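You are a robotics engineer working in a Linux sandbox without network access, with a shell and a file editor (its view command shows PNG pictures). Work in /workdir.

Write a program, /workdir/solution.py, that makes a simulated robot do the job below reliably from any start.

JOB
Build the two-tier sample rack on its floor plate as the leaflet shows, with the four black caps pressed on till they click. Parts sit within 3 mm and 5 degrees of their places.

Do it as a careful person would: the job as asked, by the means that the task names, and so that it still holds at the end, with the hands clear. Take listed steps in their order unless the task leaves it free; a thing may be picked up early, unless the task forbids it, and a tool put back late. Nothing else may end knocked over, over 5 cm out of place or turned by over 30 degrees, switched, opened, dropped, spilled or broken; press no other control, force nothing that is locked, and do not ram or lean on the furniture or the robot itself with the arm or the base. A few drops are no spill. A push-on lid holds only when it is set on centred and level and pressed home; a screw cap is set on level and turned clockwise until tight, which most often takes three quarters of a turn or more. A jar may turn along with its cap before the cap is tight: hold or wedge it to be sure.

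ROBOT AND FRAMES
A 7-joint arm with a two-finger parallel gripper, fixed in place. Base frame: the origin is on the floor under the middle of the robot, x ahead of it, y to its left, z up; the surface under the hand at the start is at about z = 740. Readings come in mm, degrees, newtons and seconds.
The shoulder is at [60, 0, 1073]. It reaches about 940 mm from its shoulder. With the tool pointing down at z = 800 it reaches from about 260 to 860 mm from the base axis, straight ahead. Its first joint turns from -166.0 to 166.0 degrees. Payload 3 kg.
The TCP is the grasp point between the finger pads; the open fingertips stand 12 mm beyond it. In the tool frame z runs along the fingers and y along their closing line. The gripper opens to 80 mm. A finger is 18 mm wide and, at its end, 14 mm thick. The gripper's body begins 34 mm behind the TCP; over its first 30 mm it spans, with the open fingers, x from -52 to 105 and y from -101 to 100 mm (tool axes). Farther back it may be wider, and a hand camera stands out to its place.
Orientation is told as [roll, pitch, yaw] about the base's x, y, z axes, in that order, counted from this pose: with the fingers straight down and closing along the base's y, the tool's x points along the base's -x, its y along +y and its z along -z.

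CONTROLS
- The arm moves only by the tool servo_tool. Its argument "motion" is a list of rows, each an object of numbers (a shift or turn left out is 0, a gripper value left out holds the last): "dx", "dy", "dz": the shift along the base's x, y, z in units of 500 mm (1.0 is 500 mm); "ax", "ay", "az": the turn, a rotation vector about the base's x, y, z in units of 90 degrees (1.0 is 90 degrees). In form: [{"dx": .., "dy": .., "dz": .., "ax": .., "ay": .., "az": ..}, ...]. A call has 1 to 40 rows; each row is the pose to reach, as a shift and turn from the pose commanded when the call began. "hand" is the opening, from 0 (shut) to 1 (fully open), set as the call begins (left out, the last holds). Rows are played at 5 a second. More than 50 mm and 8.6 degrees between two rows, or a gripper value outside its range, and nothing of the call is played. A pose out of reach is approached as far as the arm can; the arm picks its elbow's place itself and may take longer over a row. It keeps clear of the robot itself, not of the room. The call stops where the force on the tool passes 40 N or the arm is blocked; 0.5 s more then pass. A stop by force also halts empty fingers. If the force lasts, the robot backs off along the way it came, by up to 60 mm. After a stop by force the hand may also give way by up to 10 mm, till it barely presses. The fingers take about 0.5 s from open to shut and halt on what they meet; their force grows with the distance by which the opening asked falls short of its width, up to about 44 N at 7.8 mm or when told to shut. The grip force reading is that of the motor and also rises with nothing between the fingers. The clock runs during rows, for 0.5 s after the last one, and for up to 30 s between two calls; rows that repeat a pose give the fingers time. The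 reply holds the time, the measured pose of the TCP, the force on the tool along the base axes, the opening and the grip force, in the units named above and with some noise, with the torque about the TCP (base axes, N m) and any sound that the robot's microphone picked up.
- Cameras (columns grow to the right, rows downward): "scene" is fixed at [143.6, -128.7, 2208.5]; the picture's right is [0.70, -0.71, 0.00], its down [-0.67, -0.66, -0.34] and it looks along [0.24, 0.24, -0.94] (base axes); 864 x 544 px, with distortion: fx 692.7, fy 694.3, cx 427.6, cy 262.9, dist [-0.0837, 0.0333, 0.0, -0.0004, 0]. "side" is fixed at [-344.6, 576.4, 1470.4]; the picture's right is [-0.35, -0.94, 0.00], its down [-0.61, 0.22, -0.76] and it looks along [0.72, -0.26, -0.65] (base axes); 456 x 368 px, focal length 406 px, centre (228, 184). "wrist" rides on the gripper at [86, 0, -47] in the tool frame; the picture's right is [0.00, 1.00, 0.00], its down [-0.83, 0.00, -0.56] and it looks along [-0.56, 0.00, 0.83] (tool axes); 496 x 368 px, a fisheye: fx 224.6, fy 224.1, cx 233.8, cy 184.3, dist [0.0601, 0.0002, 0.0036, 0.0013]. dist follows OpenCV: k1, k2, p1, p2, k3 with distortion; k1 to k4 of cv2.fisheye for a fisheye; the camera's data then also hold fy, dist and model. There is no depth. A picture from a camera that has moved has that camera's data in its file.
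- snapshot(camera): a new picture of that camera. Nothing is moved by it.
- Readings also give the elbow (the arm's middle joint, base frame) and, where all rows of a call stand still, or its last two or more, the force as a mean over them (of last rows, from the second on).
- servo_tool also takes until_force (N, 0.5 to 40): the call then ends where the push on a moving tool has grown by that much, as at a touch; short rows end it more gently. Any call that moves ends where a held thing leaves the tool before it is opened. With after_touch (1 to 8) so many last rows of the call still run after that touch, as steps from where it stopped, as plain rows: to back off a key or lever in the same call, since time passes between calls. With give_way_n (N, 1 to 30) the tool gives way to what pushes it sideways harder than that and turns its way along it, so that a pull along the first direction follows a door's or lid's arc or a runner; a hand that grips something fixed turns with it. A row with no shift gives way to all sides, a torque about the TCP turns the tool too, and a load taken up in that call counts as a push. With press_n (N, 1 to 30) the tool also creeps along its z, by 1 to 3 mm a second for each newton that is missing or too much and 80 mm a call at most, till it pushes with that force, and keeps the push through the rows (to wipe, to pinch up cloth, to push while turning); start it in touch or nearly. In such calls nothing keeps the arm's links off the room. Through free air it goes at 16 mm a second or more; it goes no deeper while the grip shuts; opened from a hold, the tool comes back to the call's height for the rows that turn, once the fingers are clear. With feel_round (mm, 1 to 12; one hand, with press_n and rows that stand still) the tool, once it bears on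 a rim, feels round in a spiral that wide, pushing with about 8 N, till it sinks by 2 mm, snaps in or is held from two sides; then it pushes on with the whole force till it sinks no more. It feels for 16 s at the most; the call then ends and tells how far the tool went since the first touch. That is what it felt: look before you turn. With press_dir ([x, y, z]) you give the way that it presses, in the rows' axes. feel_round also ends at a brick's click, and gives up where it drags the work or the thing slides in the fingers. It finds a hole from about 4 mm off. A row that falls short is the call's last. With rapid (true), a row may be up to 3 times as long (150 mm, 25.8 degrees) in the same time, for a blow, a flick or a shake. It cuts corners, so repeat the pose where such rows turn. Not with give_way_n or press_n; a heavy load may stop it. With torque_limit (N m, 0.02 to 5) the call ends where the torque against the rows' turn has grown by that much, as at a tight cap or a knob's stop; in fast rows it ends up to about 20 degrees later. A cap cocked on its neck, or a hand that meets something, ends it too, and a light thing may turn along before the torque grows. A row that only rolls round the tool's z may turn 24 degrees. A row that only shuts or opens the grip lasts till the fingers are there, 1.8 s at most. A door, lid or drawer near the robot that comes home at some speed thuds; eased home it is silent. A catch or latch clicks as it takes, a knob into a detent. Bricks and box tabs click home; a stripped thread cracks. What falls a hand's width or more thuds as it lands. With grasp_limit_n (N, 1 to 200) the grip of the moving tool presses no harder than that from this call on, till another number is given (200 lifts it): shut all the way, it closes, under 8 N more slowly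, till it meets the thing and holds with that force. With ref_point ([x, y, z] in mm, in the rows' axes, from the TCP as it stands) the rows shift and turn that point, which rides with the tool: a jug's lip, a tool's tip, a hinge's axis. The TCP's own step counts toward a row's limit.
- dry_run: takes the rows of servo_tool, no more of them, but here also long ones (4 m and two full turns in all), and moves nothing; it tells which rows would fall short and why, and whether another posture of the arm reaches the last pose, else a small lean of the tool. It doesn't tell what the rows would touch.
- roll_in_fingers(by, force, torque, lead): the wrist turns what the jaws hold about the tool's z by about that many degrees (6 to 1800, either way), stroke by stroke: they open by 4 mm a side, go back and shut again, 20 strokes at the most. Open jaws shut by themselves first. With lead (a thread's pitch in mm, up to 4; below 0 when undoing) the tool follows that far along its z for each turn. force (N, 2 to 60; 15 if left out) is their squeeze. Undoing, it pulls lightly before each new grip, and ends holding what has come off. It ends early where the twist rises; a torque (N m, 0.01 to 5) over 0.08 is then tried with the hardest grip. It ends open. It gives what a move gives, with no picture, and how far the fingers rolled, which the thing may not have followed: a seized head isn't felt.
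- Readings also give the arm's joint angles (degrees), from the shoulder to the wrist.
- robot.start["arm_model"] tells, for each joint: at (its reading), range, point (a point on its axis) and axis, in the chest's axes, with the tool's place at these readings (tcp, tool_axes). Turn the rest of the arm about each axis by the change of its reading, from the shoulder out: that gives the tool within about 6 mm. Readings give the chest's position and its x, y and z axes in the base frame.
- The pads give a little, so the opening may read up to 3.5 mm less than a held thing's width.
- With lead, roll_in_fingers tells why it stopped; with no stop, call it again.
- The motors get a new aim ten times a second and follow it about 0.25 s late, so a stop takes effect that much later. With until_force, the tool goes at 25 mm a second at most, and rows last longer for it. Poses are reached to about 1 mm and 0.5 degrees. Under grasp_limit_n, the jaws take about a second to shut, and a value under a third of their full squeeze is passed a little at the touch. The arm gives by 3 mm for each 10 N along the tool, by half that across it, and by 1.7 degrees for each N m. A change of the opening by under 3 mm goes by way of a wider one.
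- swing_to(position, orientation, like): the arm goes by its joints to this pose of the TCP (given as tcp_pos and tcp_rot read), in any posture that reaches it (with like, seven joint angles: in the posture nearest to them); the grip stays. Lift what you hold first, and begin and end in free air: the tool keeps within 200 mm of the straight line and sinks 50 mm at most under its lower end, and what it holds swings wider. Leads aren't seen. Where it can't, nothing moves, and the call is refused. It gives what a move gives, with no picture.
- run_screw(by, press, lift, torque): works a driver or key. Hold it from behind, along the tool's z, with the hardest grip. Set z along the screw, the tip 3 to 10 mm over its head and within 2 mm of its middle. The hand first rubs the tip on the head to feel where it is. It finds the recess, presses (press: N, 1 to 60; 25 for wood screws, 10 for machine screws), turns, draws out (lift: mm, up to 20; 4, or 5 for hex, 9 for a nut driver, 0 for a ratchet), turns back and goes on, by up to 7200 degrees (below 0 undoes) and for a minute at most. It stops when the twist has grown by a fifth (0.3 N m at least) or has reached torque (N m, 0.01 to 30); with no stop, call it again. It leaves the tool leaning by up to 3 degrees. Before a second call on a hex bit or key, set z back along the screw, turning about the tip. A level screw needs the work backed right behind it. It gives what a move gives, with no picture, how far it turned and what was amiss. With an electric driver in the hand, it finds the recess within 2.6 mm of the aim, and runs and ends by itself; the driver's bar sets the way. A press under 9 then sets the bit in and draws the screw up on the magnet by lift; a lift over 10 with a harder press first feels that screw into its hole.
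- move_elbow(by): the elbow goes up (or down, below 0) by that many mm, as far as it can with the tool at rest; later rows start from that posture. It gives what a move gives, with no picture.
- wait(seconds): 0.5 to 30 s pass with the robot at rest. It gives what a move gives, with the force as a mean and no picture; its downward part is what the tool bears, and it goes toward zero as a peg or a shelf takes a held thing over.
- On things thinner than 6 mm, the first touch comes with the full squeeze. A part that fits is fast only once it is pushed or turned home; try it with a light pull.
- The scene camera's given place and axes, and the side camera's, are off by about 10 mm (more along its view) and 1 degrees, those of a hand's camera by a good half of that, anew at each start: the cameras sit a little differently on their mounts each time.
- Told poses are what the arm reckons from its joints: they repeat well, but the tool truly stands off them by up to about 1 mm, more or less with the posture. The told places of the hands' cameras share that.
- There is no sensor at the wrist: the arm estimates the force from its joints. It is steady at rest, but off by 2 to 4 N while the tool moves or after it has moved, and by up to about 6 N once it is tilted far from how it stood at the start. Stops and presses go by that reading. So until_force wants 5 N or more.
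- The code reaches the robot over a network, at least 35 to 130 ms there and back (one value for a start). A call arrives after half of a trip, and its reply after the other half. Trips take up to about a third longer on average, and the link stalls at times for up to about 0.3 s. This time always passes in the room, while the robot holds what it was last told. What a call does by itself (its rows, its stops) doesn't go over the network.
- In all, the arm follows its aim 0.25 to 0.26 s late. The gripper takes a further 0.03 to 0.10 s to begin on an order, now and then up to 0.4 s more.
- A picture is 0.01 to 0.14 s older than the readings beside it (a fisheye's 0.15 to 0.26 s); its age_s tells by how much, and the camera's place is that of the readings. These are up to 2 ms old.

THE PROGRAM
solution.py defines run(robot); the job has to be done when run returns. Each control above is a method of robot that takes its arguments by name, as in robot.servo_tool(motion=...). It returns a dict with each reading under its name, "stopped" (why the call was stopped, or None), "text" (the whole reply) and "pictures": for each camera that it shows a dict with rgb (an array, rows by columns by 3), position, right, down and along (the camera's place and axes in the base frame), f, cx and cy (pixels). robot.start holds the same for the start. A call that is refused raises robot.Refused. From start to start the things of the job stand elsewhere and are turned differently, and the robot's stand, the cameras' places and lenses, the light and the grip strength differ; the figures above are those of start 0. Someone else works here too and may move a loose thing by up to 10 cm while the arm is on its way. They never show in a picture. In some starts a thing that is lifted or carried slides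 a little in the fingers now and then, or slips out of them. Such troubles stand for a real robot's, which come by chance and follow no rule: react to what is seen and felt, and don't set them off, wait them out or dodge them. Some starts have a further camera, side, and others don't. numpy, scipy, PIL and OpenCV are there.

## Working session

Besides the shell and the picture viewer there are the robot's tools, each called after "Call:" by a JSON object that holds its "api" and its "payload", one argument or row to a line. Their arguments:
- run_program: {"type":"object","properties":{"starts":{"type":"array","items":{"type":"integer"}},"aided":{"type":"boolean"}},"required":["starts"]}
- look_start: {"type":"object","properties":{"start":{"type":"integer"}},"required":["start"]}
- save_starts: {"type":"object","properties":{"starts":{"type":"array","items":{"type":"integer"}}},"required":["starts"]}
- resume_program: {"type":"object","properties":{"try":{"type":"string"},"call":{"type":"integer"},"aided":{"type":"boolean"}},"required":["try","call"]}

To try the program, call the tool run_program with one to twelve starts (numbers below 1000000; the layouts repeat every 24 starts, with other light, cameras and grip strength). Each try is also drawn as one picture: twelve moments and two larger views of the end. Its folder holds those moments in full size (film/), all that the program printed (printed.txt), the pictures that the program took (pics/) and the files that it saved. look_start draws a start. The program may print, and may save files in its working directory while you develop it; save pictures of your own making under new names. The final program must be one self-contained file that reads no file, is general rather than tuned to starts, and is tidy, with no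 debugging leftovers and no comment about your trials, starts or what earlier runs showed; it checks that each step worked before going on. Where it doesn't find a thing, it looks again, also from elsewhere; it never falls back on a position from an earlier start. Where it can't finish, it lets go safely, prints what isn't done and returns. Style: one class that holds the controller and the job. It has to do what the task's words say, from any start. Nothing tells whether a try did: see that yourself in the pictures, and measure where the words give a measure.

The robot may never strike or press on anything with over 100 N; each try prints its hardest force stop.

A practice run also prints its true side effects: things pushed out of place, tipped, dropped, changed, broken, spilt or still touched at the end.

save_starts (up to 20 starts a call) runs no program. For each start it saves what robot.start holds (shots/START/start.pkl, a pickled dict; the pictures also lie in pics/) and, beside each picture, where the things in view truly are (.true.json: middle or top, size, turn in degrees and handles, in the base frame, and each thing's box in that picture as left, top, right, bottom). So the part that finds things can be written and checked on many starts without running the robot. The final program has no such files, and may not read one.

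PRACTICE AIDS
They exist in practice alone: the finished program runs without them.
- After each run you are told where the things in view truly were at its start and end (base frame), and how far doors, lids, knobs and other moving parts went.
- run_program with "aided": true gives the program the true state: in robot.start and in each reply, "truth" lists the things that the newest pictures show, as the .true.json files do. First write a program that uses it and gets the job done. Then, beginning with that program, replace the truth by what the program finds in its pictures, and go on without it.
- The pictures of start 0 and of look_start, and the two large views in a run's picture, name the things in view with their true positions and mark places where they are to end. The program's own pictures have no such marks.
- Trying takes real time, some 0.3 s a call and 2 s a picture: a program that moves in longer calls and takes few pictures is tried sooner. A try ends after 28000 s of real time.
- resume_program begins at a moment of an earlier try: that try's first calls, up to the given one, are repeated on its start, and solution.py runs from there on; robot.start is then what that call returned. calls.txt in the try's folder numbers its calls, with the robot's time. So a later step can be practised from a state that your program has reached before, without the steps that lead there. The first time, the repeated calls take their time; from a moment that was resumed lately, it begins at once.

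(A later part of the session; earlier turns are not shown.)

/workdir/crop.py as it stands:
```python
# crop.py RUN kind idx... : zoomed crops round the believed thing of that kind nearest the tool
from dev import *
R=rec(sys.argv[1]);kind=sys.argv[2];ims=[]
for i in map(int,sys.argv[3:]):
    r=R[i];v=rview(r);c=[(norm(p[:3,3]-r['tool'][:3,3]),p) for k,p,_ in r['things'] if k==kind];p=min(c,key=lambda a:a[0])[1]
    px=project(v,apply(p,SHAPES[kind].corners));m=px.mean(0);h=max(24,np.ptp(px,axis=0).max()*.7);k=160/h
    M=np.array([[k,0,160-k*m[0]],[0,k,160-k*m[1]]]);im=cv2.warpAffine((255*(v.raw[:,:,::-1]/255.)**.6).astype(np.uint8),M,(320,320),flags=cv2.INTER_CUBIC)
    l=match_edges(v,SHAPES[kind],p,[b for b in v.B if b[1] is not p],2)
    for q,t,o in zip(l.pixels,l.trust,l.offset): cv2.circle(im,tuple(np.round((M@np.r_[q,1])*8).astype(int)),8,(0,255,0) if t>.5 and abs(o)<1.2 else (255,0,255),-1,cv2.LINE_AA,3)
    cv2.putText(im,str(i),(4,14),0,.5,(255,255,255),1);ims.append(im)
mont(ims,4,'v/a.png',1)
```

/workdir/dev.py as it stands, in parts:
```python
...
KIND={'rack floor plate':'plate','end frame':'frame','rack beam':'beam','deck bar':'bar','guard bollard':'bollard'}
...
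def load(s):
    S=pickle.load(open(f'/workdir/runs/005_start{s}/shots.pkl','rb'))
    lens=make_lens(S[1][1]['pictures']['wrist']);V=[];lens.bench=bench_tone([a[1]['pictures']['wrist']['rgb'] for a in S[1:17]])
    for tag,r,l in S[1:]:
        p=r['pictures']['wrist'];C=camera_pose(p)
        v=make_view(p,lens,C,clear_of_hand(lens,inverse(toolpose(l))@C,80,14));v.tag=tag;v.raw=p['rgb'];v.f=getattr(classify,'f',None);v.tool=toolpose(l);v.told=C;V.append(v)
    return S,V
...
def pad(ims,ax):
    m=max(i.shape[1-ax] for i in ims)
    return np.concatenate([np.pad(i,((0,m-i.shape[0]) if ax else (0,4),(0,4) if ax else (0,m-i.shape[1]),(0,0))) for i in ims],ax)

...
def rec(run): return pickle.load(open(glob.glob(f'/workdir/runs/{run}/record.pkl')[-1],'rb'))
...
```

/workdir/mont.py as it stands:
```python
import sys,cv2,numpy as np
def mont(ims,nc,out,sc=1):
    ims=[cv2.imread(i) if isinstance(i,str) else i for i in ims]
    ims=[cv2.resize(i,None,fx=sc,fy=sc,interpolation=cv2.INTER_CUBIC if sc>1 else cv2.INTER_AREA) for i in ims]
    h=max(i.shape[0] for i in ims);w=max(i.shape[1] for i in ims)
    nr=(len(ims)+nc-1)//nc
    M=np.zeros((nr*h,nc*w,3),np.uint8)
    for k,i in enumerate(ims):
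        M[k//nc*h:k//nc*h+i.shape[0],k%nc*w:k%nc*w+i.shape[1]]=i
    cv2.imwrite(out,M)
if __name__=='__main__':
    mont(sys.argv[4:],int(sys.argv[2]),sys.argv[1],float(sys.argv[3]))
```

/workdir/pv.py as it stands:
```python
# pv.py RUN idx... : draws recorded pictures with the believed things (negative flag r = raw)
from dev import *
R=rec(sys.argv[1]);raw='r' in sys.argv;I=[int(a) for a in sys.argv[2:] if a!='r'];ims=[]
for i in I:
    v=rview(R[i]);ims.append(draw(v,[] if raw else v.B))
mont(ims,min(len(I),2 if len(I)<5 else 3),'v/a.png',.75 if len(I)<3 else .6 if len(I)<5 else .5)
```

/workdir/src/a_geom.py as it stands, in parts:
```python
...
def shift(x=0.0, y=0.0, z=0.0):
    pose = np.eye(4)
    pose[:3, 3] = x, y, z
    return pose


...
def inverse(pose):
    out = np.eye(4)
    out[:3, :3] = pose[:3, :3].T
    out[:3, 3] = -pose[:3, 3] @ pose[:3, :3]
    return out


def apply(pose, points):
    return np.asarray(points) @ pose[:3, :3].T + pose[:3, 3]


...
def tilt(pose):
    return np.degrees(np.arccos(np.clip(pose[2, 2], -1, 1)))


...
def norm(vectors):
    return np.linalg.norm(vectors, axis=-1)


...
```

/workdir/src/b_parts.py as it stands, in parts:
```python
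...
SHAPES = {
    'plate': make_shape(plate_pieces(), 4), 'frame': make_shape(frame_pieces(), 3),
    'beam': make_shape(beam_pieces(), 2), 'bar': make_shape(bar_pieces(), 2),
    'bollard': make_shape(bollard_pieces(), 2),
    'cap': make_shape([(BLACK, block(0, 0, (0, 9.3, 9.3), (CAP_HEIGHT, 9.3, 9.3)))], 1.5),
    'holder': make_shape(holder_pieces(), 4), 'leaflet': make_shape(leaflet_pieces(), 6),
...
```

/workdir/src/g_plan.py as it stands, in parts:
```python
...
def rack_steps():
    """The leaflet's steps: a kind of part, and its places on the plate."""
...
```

View /workdir/v/a.png

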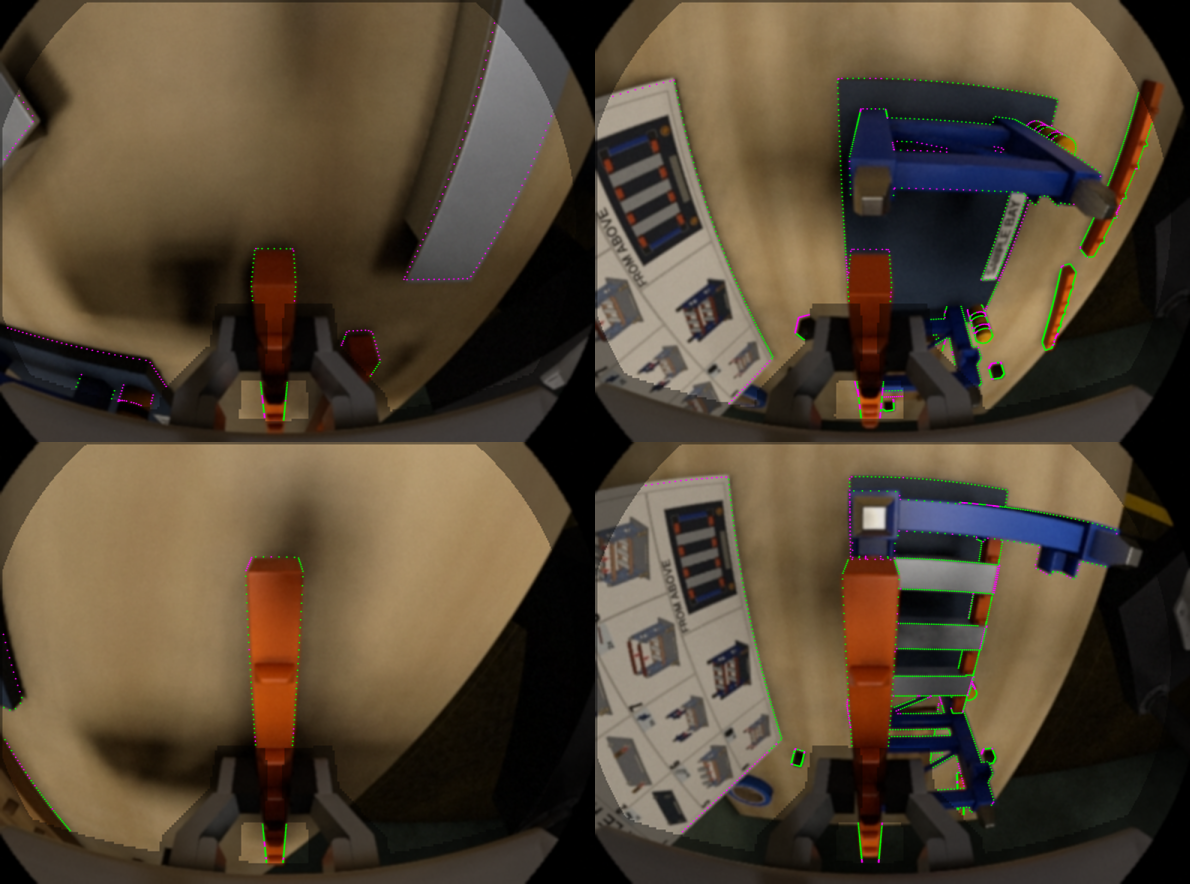

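```bash
cd /workdir
grep -n "72[0-9]\.[0-9] s" runs/011_start3/calls.txt; cat xl.py | head -50; cat > x6.py <<'E'
import numpy as np
def run(robot):
    r=robot.wait(seconds=0.5);print(r['text'])
    robot.snapshot(camera='scene')
    r=robot.servo_tool(motion=[dict(dz=.08*k) for k in range(1,7)]);print(r['joint angles'],r['elbow'])
    r=robot.move_elbow(by=400);print(r['text'])
E
cp x6.py solution.py
```

```text
356:356 724.3 s servo_tool
357:357 725.9 s servo_tool
358:358 725.9 s snapshot
359:359 727.5 s servo_tool
import numpy as np, cv2, pickle, time
from scipy.spatial.transform import Rotation as Rot
R0=np.diag([-1.,1,-1])
def rz(a): return Rot.from_euler('z',a,degrees=True).as_matrix()
def ry(a): return Rot.from_euler('y',a,degrees=True).as_matrix()
def rx(a): return Rot.from_euler('x',a,degrees=True).as_matrix()
def toolR(rpy): return Rot.from_euler('xyz',rpy,degrees=True).as_matrix()@R0
class Cam:
    def __init__(s,d):
        s.d=d;s.p=np.array(d['position'],float)
        R=np.array([d['right'],d['down'],d['along']],float).T
        u,_,vt=np.linalg.svd(R);s.R=u@vt
        s.fx=d['f'];s.fy=d.get('fy',d['f']);s.c=np.array([d['cx'],d['cy']]);s.k=np.array(d.get('dist',np.zeros(5)),float);s.fish=d.get('model')=='fisheye'
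        s.K=np.array([[s.fx,0,s.c[0]],[0,s.fy,s.c[1]],[0,0,1]]);s.rgb=d.get('rgb')
    def proj(s,P):
        q=(np.asarray(P,float).reshape(-1,3)-s.p)@s.R
        if s.fish:
            r=np.hypot(q[:,0],q[:,1])+1e-9;t=np.arctan2(r,q[:,2]);k=s.k
            td=t*(1+k[0]*t**2+k[1]*t**4+k[2]*t**6+k[3]*t**8)
            return q[:,:2]*(td/r)[:,None]*[s.fx,s.fy]+s.c
        return cv2.projectPoints(q,np.zeros(3),np.zeros(3),s.K,s.k)[0].reshape(-1,2)
    def ray(s,uv):
        uv=np.asarray(uv,float).reshape(-1,2)
        if s.fish:
            m=(uv-s.c)/[s.fx,s.fy];td=np.linalg.norm(m,axis=1)+1e-9;t=td.copy();k=s.k
            for _ in range(12):
                t-=(t*(1+k[0]*t**2+k[1]*t**4+k[2]*t**6+k[3]*t**8)-td)/(1+3*k[0]*t**2+5*k[1]*t**4+7*k[2]*t**6+9*k[3]*t**8)
            q=np.c_[m/td[:,None]*np.sin(t)[:,None],np.cos(t)]
        else:
            m=cv2.undistortPoints(uv.reshape(-1,1,2),s.K,s.k).reshape(-1,2);q=np.c_[m,np.ones(len(m))];q/=np.linalg.norm(q,axis=1)[:,None]
        return q@s.R.T
    def onz(s,uv,z):
        d=s.ray(uv);return s.p+d*((z-s.p[2])/d[:,2])[:,None]
CAMP=np.array([86.,0,-47]);CAMR=np.array([[0,1,0],[-0.8285,0,-0.56],[-0.56,0,0.8285]]).T
class X:
    def __init__(s,robot):
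        s.r=robot;s.last=robot.start;s.sync();s.shots=[]
    def sync(s):
        s.p=np.array(s.last['tcp_pos'],float);s.R=toolR(s.last['tcp_rot'])
    def go(s,p=None,R=None,step=45,ang=8,hold=0,**kw):
        p=s.p if p is None else np.array(p,float);R=s.R if R is None else R
        rv=Rot.from_matrix(R@s.R.T).as_rotvec(degrees=True);d=p-s.p
        n=int(max(1,np.ceil(np.linalg.norm(d)/step),np.ceil(np.linalg.norm(rv)/ang)))
        rows=[]
        for i in list(range(1,n+1))+[n]*hold:
            f=i/n;rows.append(dict(zip(['dx','dy','dz','ax','ay','az'],map(float,list(d*f/500)+list(rv*f/90)))))
        s.last=s.r.servo_tool(motion=rows,**kw);s.p=p;s.R=R
        e=np.array(s.last['tcp_pos'])-p
        if s.last['stopped'] or np.linalg.norm(e)>4:
            print('STOP',s.last['text']);s.sync()
```

Call:
{"api": "resume_program", "payload": {
  "try": "011_start3",
  "call": 356
}}

```text
start 3: the program ran to its end; ended at 728 s after 4 calls; force stops 0; side effects: none; picture: runs/012_start3/film.png
truly, at the start (base frame, mm): rack floor plate middle [601.0, -109.0, 756.0], turned -94.0 degrees; end frame middle [368.0, 183.0, 800.0], turned -80.0 degrees; end frame middle [614.0, 164.0, 815.0], turned -95.0 degrees; rack beam middle [412.0, 13.0, 751.0], turned 67.0 degrees; rack beam middle [332.0, -382.0, 751.0], turned 101.0 degrees; deck bar middle [457.0, -480.0, 748.0], turned 174.0 degrees; deck bar middle [607.0, -431.0, 748.0], turned -63.0 degrees; deck bar middle [662.0, -333.0, 748.0], turned -108.0 degrees; end frame middle [642.0, 237.0, 815.0], turned -127.0 degrees; end frame middle [580.0, 386.0, 800.0], turned 129.0 degrees; rack beam middle [306.0, 19.0, 751.0], turned -101.0 degrees; rack beam middle [445.0,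 -240.0, 751.0], turned -103.0 degrees; deck bar middle [464.0, -384.0, 748.0], turned -83.0 degrees; deck bar middle [359.0, -531.0, 748.0], turned -114.0 degrees; deck bar middle [589.0, -551.0, 748.0], turned -88.0 degrees; guard bollard middle [440.0, 293.0, 763.0], turned -134.0 degrees
truly, at the end (base frame, mm): rack floor plate middle [601.0, -109.0, 756.0], turned -94.0 degrees; end frame middle [619.0, -7.0, 911.0], turned -94.0 degrees; end frame middle [619.0, -7.0, 811.0], turned -94.0 degrees; rack beam middle [560.0, -106.0, 830.0], turned 86.0 degrees; rack beam middle [561.0, -106.0, 930.0], turned 86.0 degrees; deck bar middle [612.0, -111.0, 931.0], turned -95.0 degrees; deck bar middle [607.0, -167.0, 831.0], turned -94.0 degrees; deck bar middle [613.0, -110.0, 831.0], turned -94.0 degrees; end frame middle [603.0, -213.0, 811.0], turned 86.0 degrees; end frame middle [604.0, -212.0, 911.0], turned 86.0 degrees; rack beam middle [662.0, -114.0, 930.0], turned -94.0 degrees; rack beam middle [661.0, -114.0, 830.0], turned -94.0 degrees; deck bar middle [617.0, -54.0, 831.0], turned -94.0 degrees; deck bar middle [359.0, -531.0, 748.0], turned -114.0 degrees; deck bar middle [547.0, -379.0, 748.0], turned 11.0 degrees; guard bollard middle [522.0, -213.0, 774.0], turned -71.0 degrees
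time: 725.4
tcp_pos: [548.2, -378.1, 754.3]
tcp_rot: [-0.2, 0.0, -78.8]
contact_force: [1.0, 1.1, -0.5]
mean force: [0.98, 0.89, -0.29]
torque: [-0.13, 0.1, 0.14]
width: 43.9
finger_force: 0.1
joint angles: [-5.3, 48.5, -32.7, 107.0, 41.7, 37.3, 15.0]
elbow: [337.0, -71.0, 1230.2]
chest position: [0.1, 0.2, 1073.1]
chest axes: [[1.0, 0.0, 0.0], [0.0, 1.0, 0.0], [0.0, 0.0, 1.0]]
[8.3, 24.2, -51.0, 108.0, 21.8, 58.3, 26.7] [245.0, -38.0, 1339.9]
time: 728.2
tcp_pos: [548.2, -378.1, 994.6]
tcp_rot: [-0.3, 0.0, -78.7]
contact_force: [0.8, -0.2, 0.8]
torque: [0.03, 0.01, 0.1]
width: 43.9
finger_force: 0.0
joint angles: [3.8, 22.5, -45.7, 107.9, 18.7, 57.6, 28.7]
elbow: [238.0, -47.0, 1342.9]
out of reach, approached as far as the arm can: row 1
chest position: [0.1, 0.2, 1073.1]
chest axes: [[1.0, 0.0, 0.0], [0.0, 1.0, 0.0], [0.0, 0.0, 1.0]]
```

```bash
cd /workdir; ls runs/012_start3/pics runs/012_start3/film; python3 -c "
from dev import *
import glob
a=cv2.imread(sorted(glob.glob('runs/012_start3/pics/*scene.png'))[-1]);b=cv2.imread(sorted(glob.glob('runs/012_start3/film/*'))[0]);print(a.shape,b.shape)
cv2.imwrite('v/a.png',pad([a,b],1))
S=pickle.load(open('shots/3/start.pkl','rb'));print(S['arm_model'])"
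```

```text
runs/012_start3/film:
00_0s.png
01_23s.png
02_80s.png
03_113s.png
04_144s.png
05_187s.png
06_247s.png
07_312s.png
08_385s.png
09_514s.png
10_638s.png
11_728s.png

runs/012_start3/pics:
403_scene.json
403_scene.png
(544, 864, 3) (400, 640, 3)
{'at': [6.5, -11.87, 0.66, 132.04, 0.27, 59.88, 6.98], 'range': [[-164.0, 164.0], [-99.0, 99.0], [-164.0, 164.0], [6.0, 174.0], [-164.0, 164.0], [-33.0, 179.0], [-209.0, 119.0]], 'point': [[60.0, 0.0, 0.0], [60.0, 0.0, 0.0], [-4.6, -7.4, 309.2], [75.5, 2.7, 326.2], [446.1, 48.9, 204.5], [446.1, 48.9, 204.5], [533.3, 59.8, 97.5]], 'axis': [[0.0, 0.0, 1.0], [-0.1133, 0.9936, 0.0], [-0.2043, -0.0233, 0.9786], [-0.1244, 0.9922, -0.0024], [0.858, 0.1064, -0.5026], [-0.122, 0.9925, 0.0018], [-0.0011, 0.0017, -1.0]], 'slides': [False, False, False, False, False, False, False], 'tcp': [533.2, 60.0, -2.5], 'tool_axes': [[-1.0, -0.0004, 0.0011], [-0.0004, 1.0, 0.0017], [-0.0011, 0.0017, -1.0]]}
```

View /workdir/v/a.png

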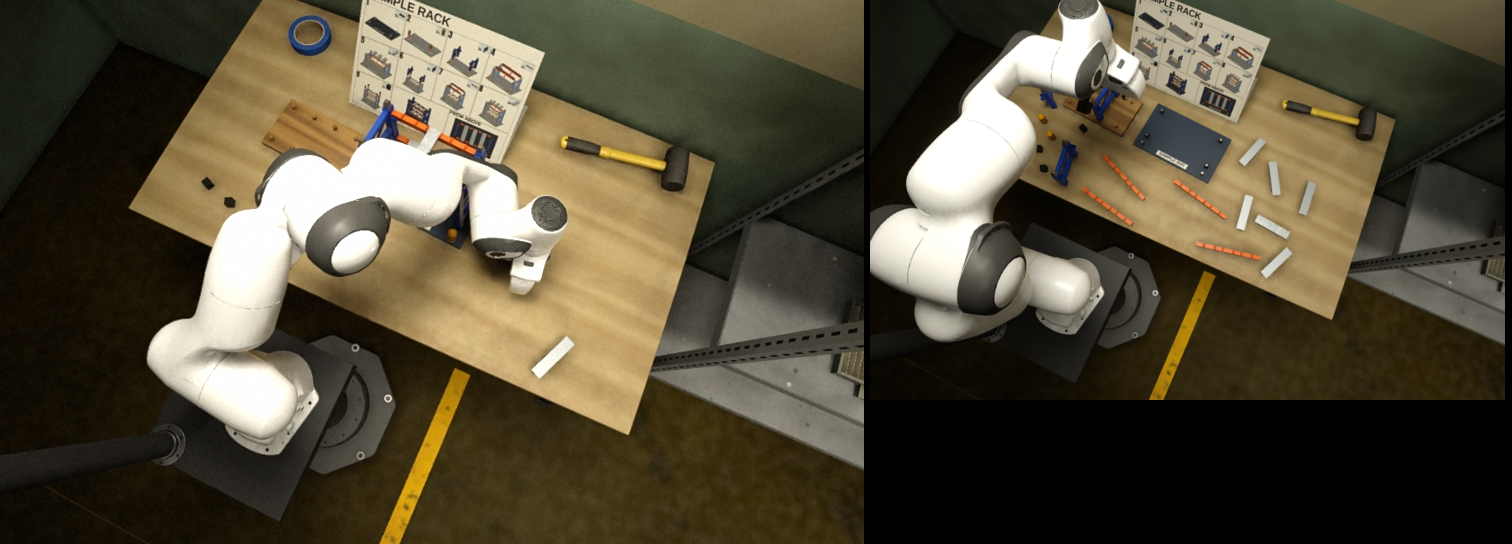

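```bash
cd /workdir
ls runs/011_start3; cat > t15.py <<'E'
# in-hand error (tool frame) nominal / after first fit, and final placement errors (aided runs)
from dev import *
NAME={v:k for k,v in KIND.items()}
E={}
for run in sys.argv[1:]:
    R=rec(run)
    for i,r in enumerate(R[:-1]):
        if not any(r['held']) or any(R[i-1]['held']) or not any(R[i+1]['held']): continue
        k,p,_=r['things'][r['held'].index(True)]
        if k=='cap' or not r['truth'] or tilt(p)>5: continue
        c=[t for t in r['truth'] if t['name']==NAME[k] and norm(t['centre']-apply(p,SHAPES[k].middle))<25]
        if not c: continue
        loc=apply(inverse(r['tool']),c[0]['centre']);n=R[i+1];p2=n['things'][n['held'].index(True)][1]
        E.setdefault(k,[]).append(np.r_[apply(inverse(r['tool'])@p,SHAPES[k].middle)-loc,apply(inverse(n['tool'])@p2,SHAPES[k].middle)-loc])
for k,e in E.items(): print(k,len(e),np.mean(e,0),np.std(e,0))
E
python3 t15.py 011_start{1,2,3,5,6,7}; python3 crop.py 011_start1 cap $(grep -o "#[0-9]* *1091 " runs/011_start1/log.txt | grep -o "#[0-9]*" | tr -d '#') ; awk '/ 988 TROUBLE/{f=1} f' runs/011_start1/log.txt | grep -v "cap pressed" | head -48 | cut -c1-150
```

```text
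calls.txt
film
film.png
log.txt
pics
printed.txt
record.pkl
solution.py
beam 20 [-1.47 -0.09  0.4  -1.14  0.01  0.43] [1.06 0.61 0.31 0.8  0.57 0.3 ]
bollard 6 [-0.07  0.6  -0.15 -0.35  0.75 -0.16] [0.47 0.44 0.   0.89 0.5  0.01]
frame 17 [-0.43  0.18 -0.02 -0.14  0.34 -0.04] [0.68 0.57 0.09 0.5  0.62 0.05]
bar 29 [-0.22  0.32 -0.   -0.27  0.65 -0.05] [0.84 0.48 0.04 0.97 0.41 0.04]
 988 TROUBLE a cap slipped out of the fingers
#139 #140 #141 #142 #143 1006 rack by [0.0, -0.9, 0.0] 0.05 q 0.59
1006 found cap [75.3, 547.3, 749.3] 90.0
1006 missing {}
1006 PICK cap [792.8, 89.3, 761.0, 0.0, -0.0, 72.3] grasp [-0.0, 0.0, 21.0] open 37 cost 0.73
#144 1020 refit cap [67.5, 791.7, 740.0] by 3.44 q 0.97
1026 width 18.5 off [0.4, -0.1, 0.0] [-0.7, -0.5, -0.3]
#145 1026 in hand by [-0.8, -0.1, -0.0] [0.0, -0.0, -0.0] q 0.53
#146 1031 in hand by [0.6, -0.1, -0.2] [0.0, 0.3, -0.0] q 0.57
1031 rack by [-0.5, 0.7, 0.0] 0.13 q 0.65
#147 1033 in hand by [0.0, 0.3, -0.2] [-0.0, -0.0, 0.0] q 0.6
1033 rack by [0.2, -0.3, 0.0] -0.12 q 0.66
1036 entry off [-0.1, 0.1, 23.5]
1039 seat [0.6, 0.0, 1.7] [0.3, -0.9, 2.1]
1041   >> heard: snap [346.1, 574.0, 973.2] 27.5
#148 1044 rack by [-0.2, 0.2, 0.0] -0.03 q 0.7
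1044 PLACED cap [1.5, -0.0, 0.0] [0.0, 0.0, 0.0] q 0.86
1048 cap touched 1.96
1062 PICK cap [846.3, 73.6, 762.8, -22.9, -19.4, 130.3] grasp [4.5, 0.0, 22.8] open 37 cost 3.15
#149 1066 refit cap [301.8, 812.3, 740.0] by 1.96 q 0.87
1072 width 18.7 off [0.4, 0.7, 0.4] [-0.3, -1.5, -0.1]
#150 1072 in hand by [-0.3, -0.4, -0.0] [0.0, 0.0, 0.0] q 0.58
#151 1078 in hand by [-0.6, 0.1, -0.7] [-0.0, 2.2, 0.0] q 0.48
1078 rack by [-0.3, 1.2, 0.0] 0.22 q 0.53
#152 1079 in hand by [0.4, 0.2, -0.2] [-0.0, 0.5, 0.0] q 0.49
1079 rack by [0.2, -0.5, 0.0] -0.2 q 0.58
1082 entry off [0.2, -0.1, 22.6]
1086   >> heard: snap [429.2, 350.9, 973.8] 18.7
1086 seat [0.2, 0.4, 0.7] [-0.5, -2.1, 0.5]
#153 1091 rack by [-0.2, 0.1, 0.0] 0.04 q 0.59
1091 PLACED cap [0.1, -0.1, 0.0] [-0.0, -0.0, -0.1] q 0.29
1091 TROUBLE a cap is not seen in its place
#154 #155 #156 #157 #158 1112 rack by [0.4, 0.0, 0.0] -0.12 q 0.6
1112 refit cap [431.7, 348.5, 951.0] by 0.82 q 0.48
1112 missing {'cap': 1}
1112 aside cap [606.0, 86.7, 740.0] 142.34
1112 TROUBLE no cap can be got at
#159 #160 #161 #162 #163 1161 rack by [-0.2, 0.2, 0.0] -0.04 q 0.57
1161 missing {'cap': 1}
1161 aside cap [605.8, 86.9, 740.0] 142.32
1161 TROUBLE no cap can be got at
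#164 #165 #166 #167 #168 1206 rack by [-0.1, -0.1, 0.0] -0.01 q 0.58
1206 missing {'cap': 1}
1206 aside cap [605.7, 86.8, 740.0] 142.21
1206 TROUBLE no cap can be got at
```

```bash
cd /workdir && cat > ev.py <<'E'
# ev.py RUN... : placement errors (plate frame) from the truth in the last pictures of aided runs
from dev import *
for run in sys.argv[1:]:
    R=rec(run.split('/')[-1]);P=[p for k,p,_ in R[-1]['things'] if k=='plate'][0]
    T=[t for r in R[-5:] for t in (r['truth'] or []) if t['name'] in KIND]
    if not T: continue
    pl=[t for t in T if KIND[t['name']]=='plate']
    if pl: P=shift(*np.array(pl[-1]['centre'][:2])-P[:2,3])@P
    out={}
    for k,pls in rack_steps():
        for p in pls:
            m=apply(p,SHAPES[k].middle);c=[apply(inverse(P),t['centre'])-m for t in T if KIND[t['name']]==k];c=[e for e in c if norm(e)<15]
            if k!='cap': out.setdefault(k,[]).append('%.1f,%.1f'%tuple(c[-1][:2]) if c else '-')
    print(run,*[k+' '+' '.join(v)+' |' for k,v in out.items()])
E
python3 ev.py 011_start{1,3,5,6,7}; python3 -c "
from dev import *
R=rec('011_start3');print({t['name']:t['size'] for t in R[3]['truth']+R[1]['truth']+R[2]['truth']})"; python3 pv.py 011_start1 140 141 153 155 r
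```

```text
011_start1 bollard 0.9,-0.4 - | frame 0.2,0.2 -0.1,-0.5 0.9,0.9 -0.1,0.9 | beam 0.2,0.8 -0.1,0.4 0.2,0.8 0.6,1.0 | bar -0.7,0.6 0.1,1.5 -0.7,1.8 0.0,1.3 0.7,0.7 -0.7,1.8 |
011_start3 bollard - -0.5,-1.1 | frame 0.3,0.4 0.2,-0.3 0.3,1.4 -0.9,0.6 | beam 0.5,1.2 -0.0,-0.1 0.5,1.2 -0.1,-0.1 | bar 0.1,2.0 1.0,1.8 -0.6,0.2 1.2,1.1 1.0,1.8 0.3,1.3 |
011_start5 bollard - -0.1,0.9 | frame -0.2,0.3 0.2,-0.2 -0.2,0.3 -0.4,0.6 | beam -1.1,0.2 -1.0,-0.6 -0.6,-0.6 - | bar -0.2,-1.4 0.0,-0.7 -0.8,0.2 - - - |
011_start6 bollard -0.7,-0.2 - | frame 0.1,0.2 -0.6,0.2 -0.7,0.9 -0.6,0.2 | beam 0.7,0.9 0.1,1.0 0.7,0.9 0.1,1.0 | bar -0.7,1.3 -0.0,1.5 -0.5,0.4 -0.7,1.2 -0.8,2.1 -0.6,1.8 |
011_start7 bollard -0.6,-0.2 - | frame -0.4,0.9 -0.1,-0.1 -0.7,-0.0 -0.0,-0.1 | beam -1.0,0.4 0.5,0.4 -1.0,0.4 -1.6,0.0 | bar -0.5,-0.5 0.2,-1.4 -1.2,0.3 -0.5,-0.5 -0.7,-1.1 - |
{'rack floor plate': [280.0, 170.0, 33.0], 'end frame': [31.0, 119.0, 120.0], 'rack beam': [200.0, 12.0, 23.0], 'deck bar': [26.0, 112.0, 16.0], 'guard bollard': [20.0, 20.0, 46.0]}
```

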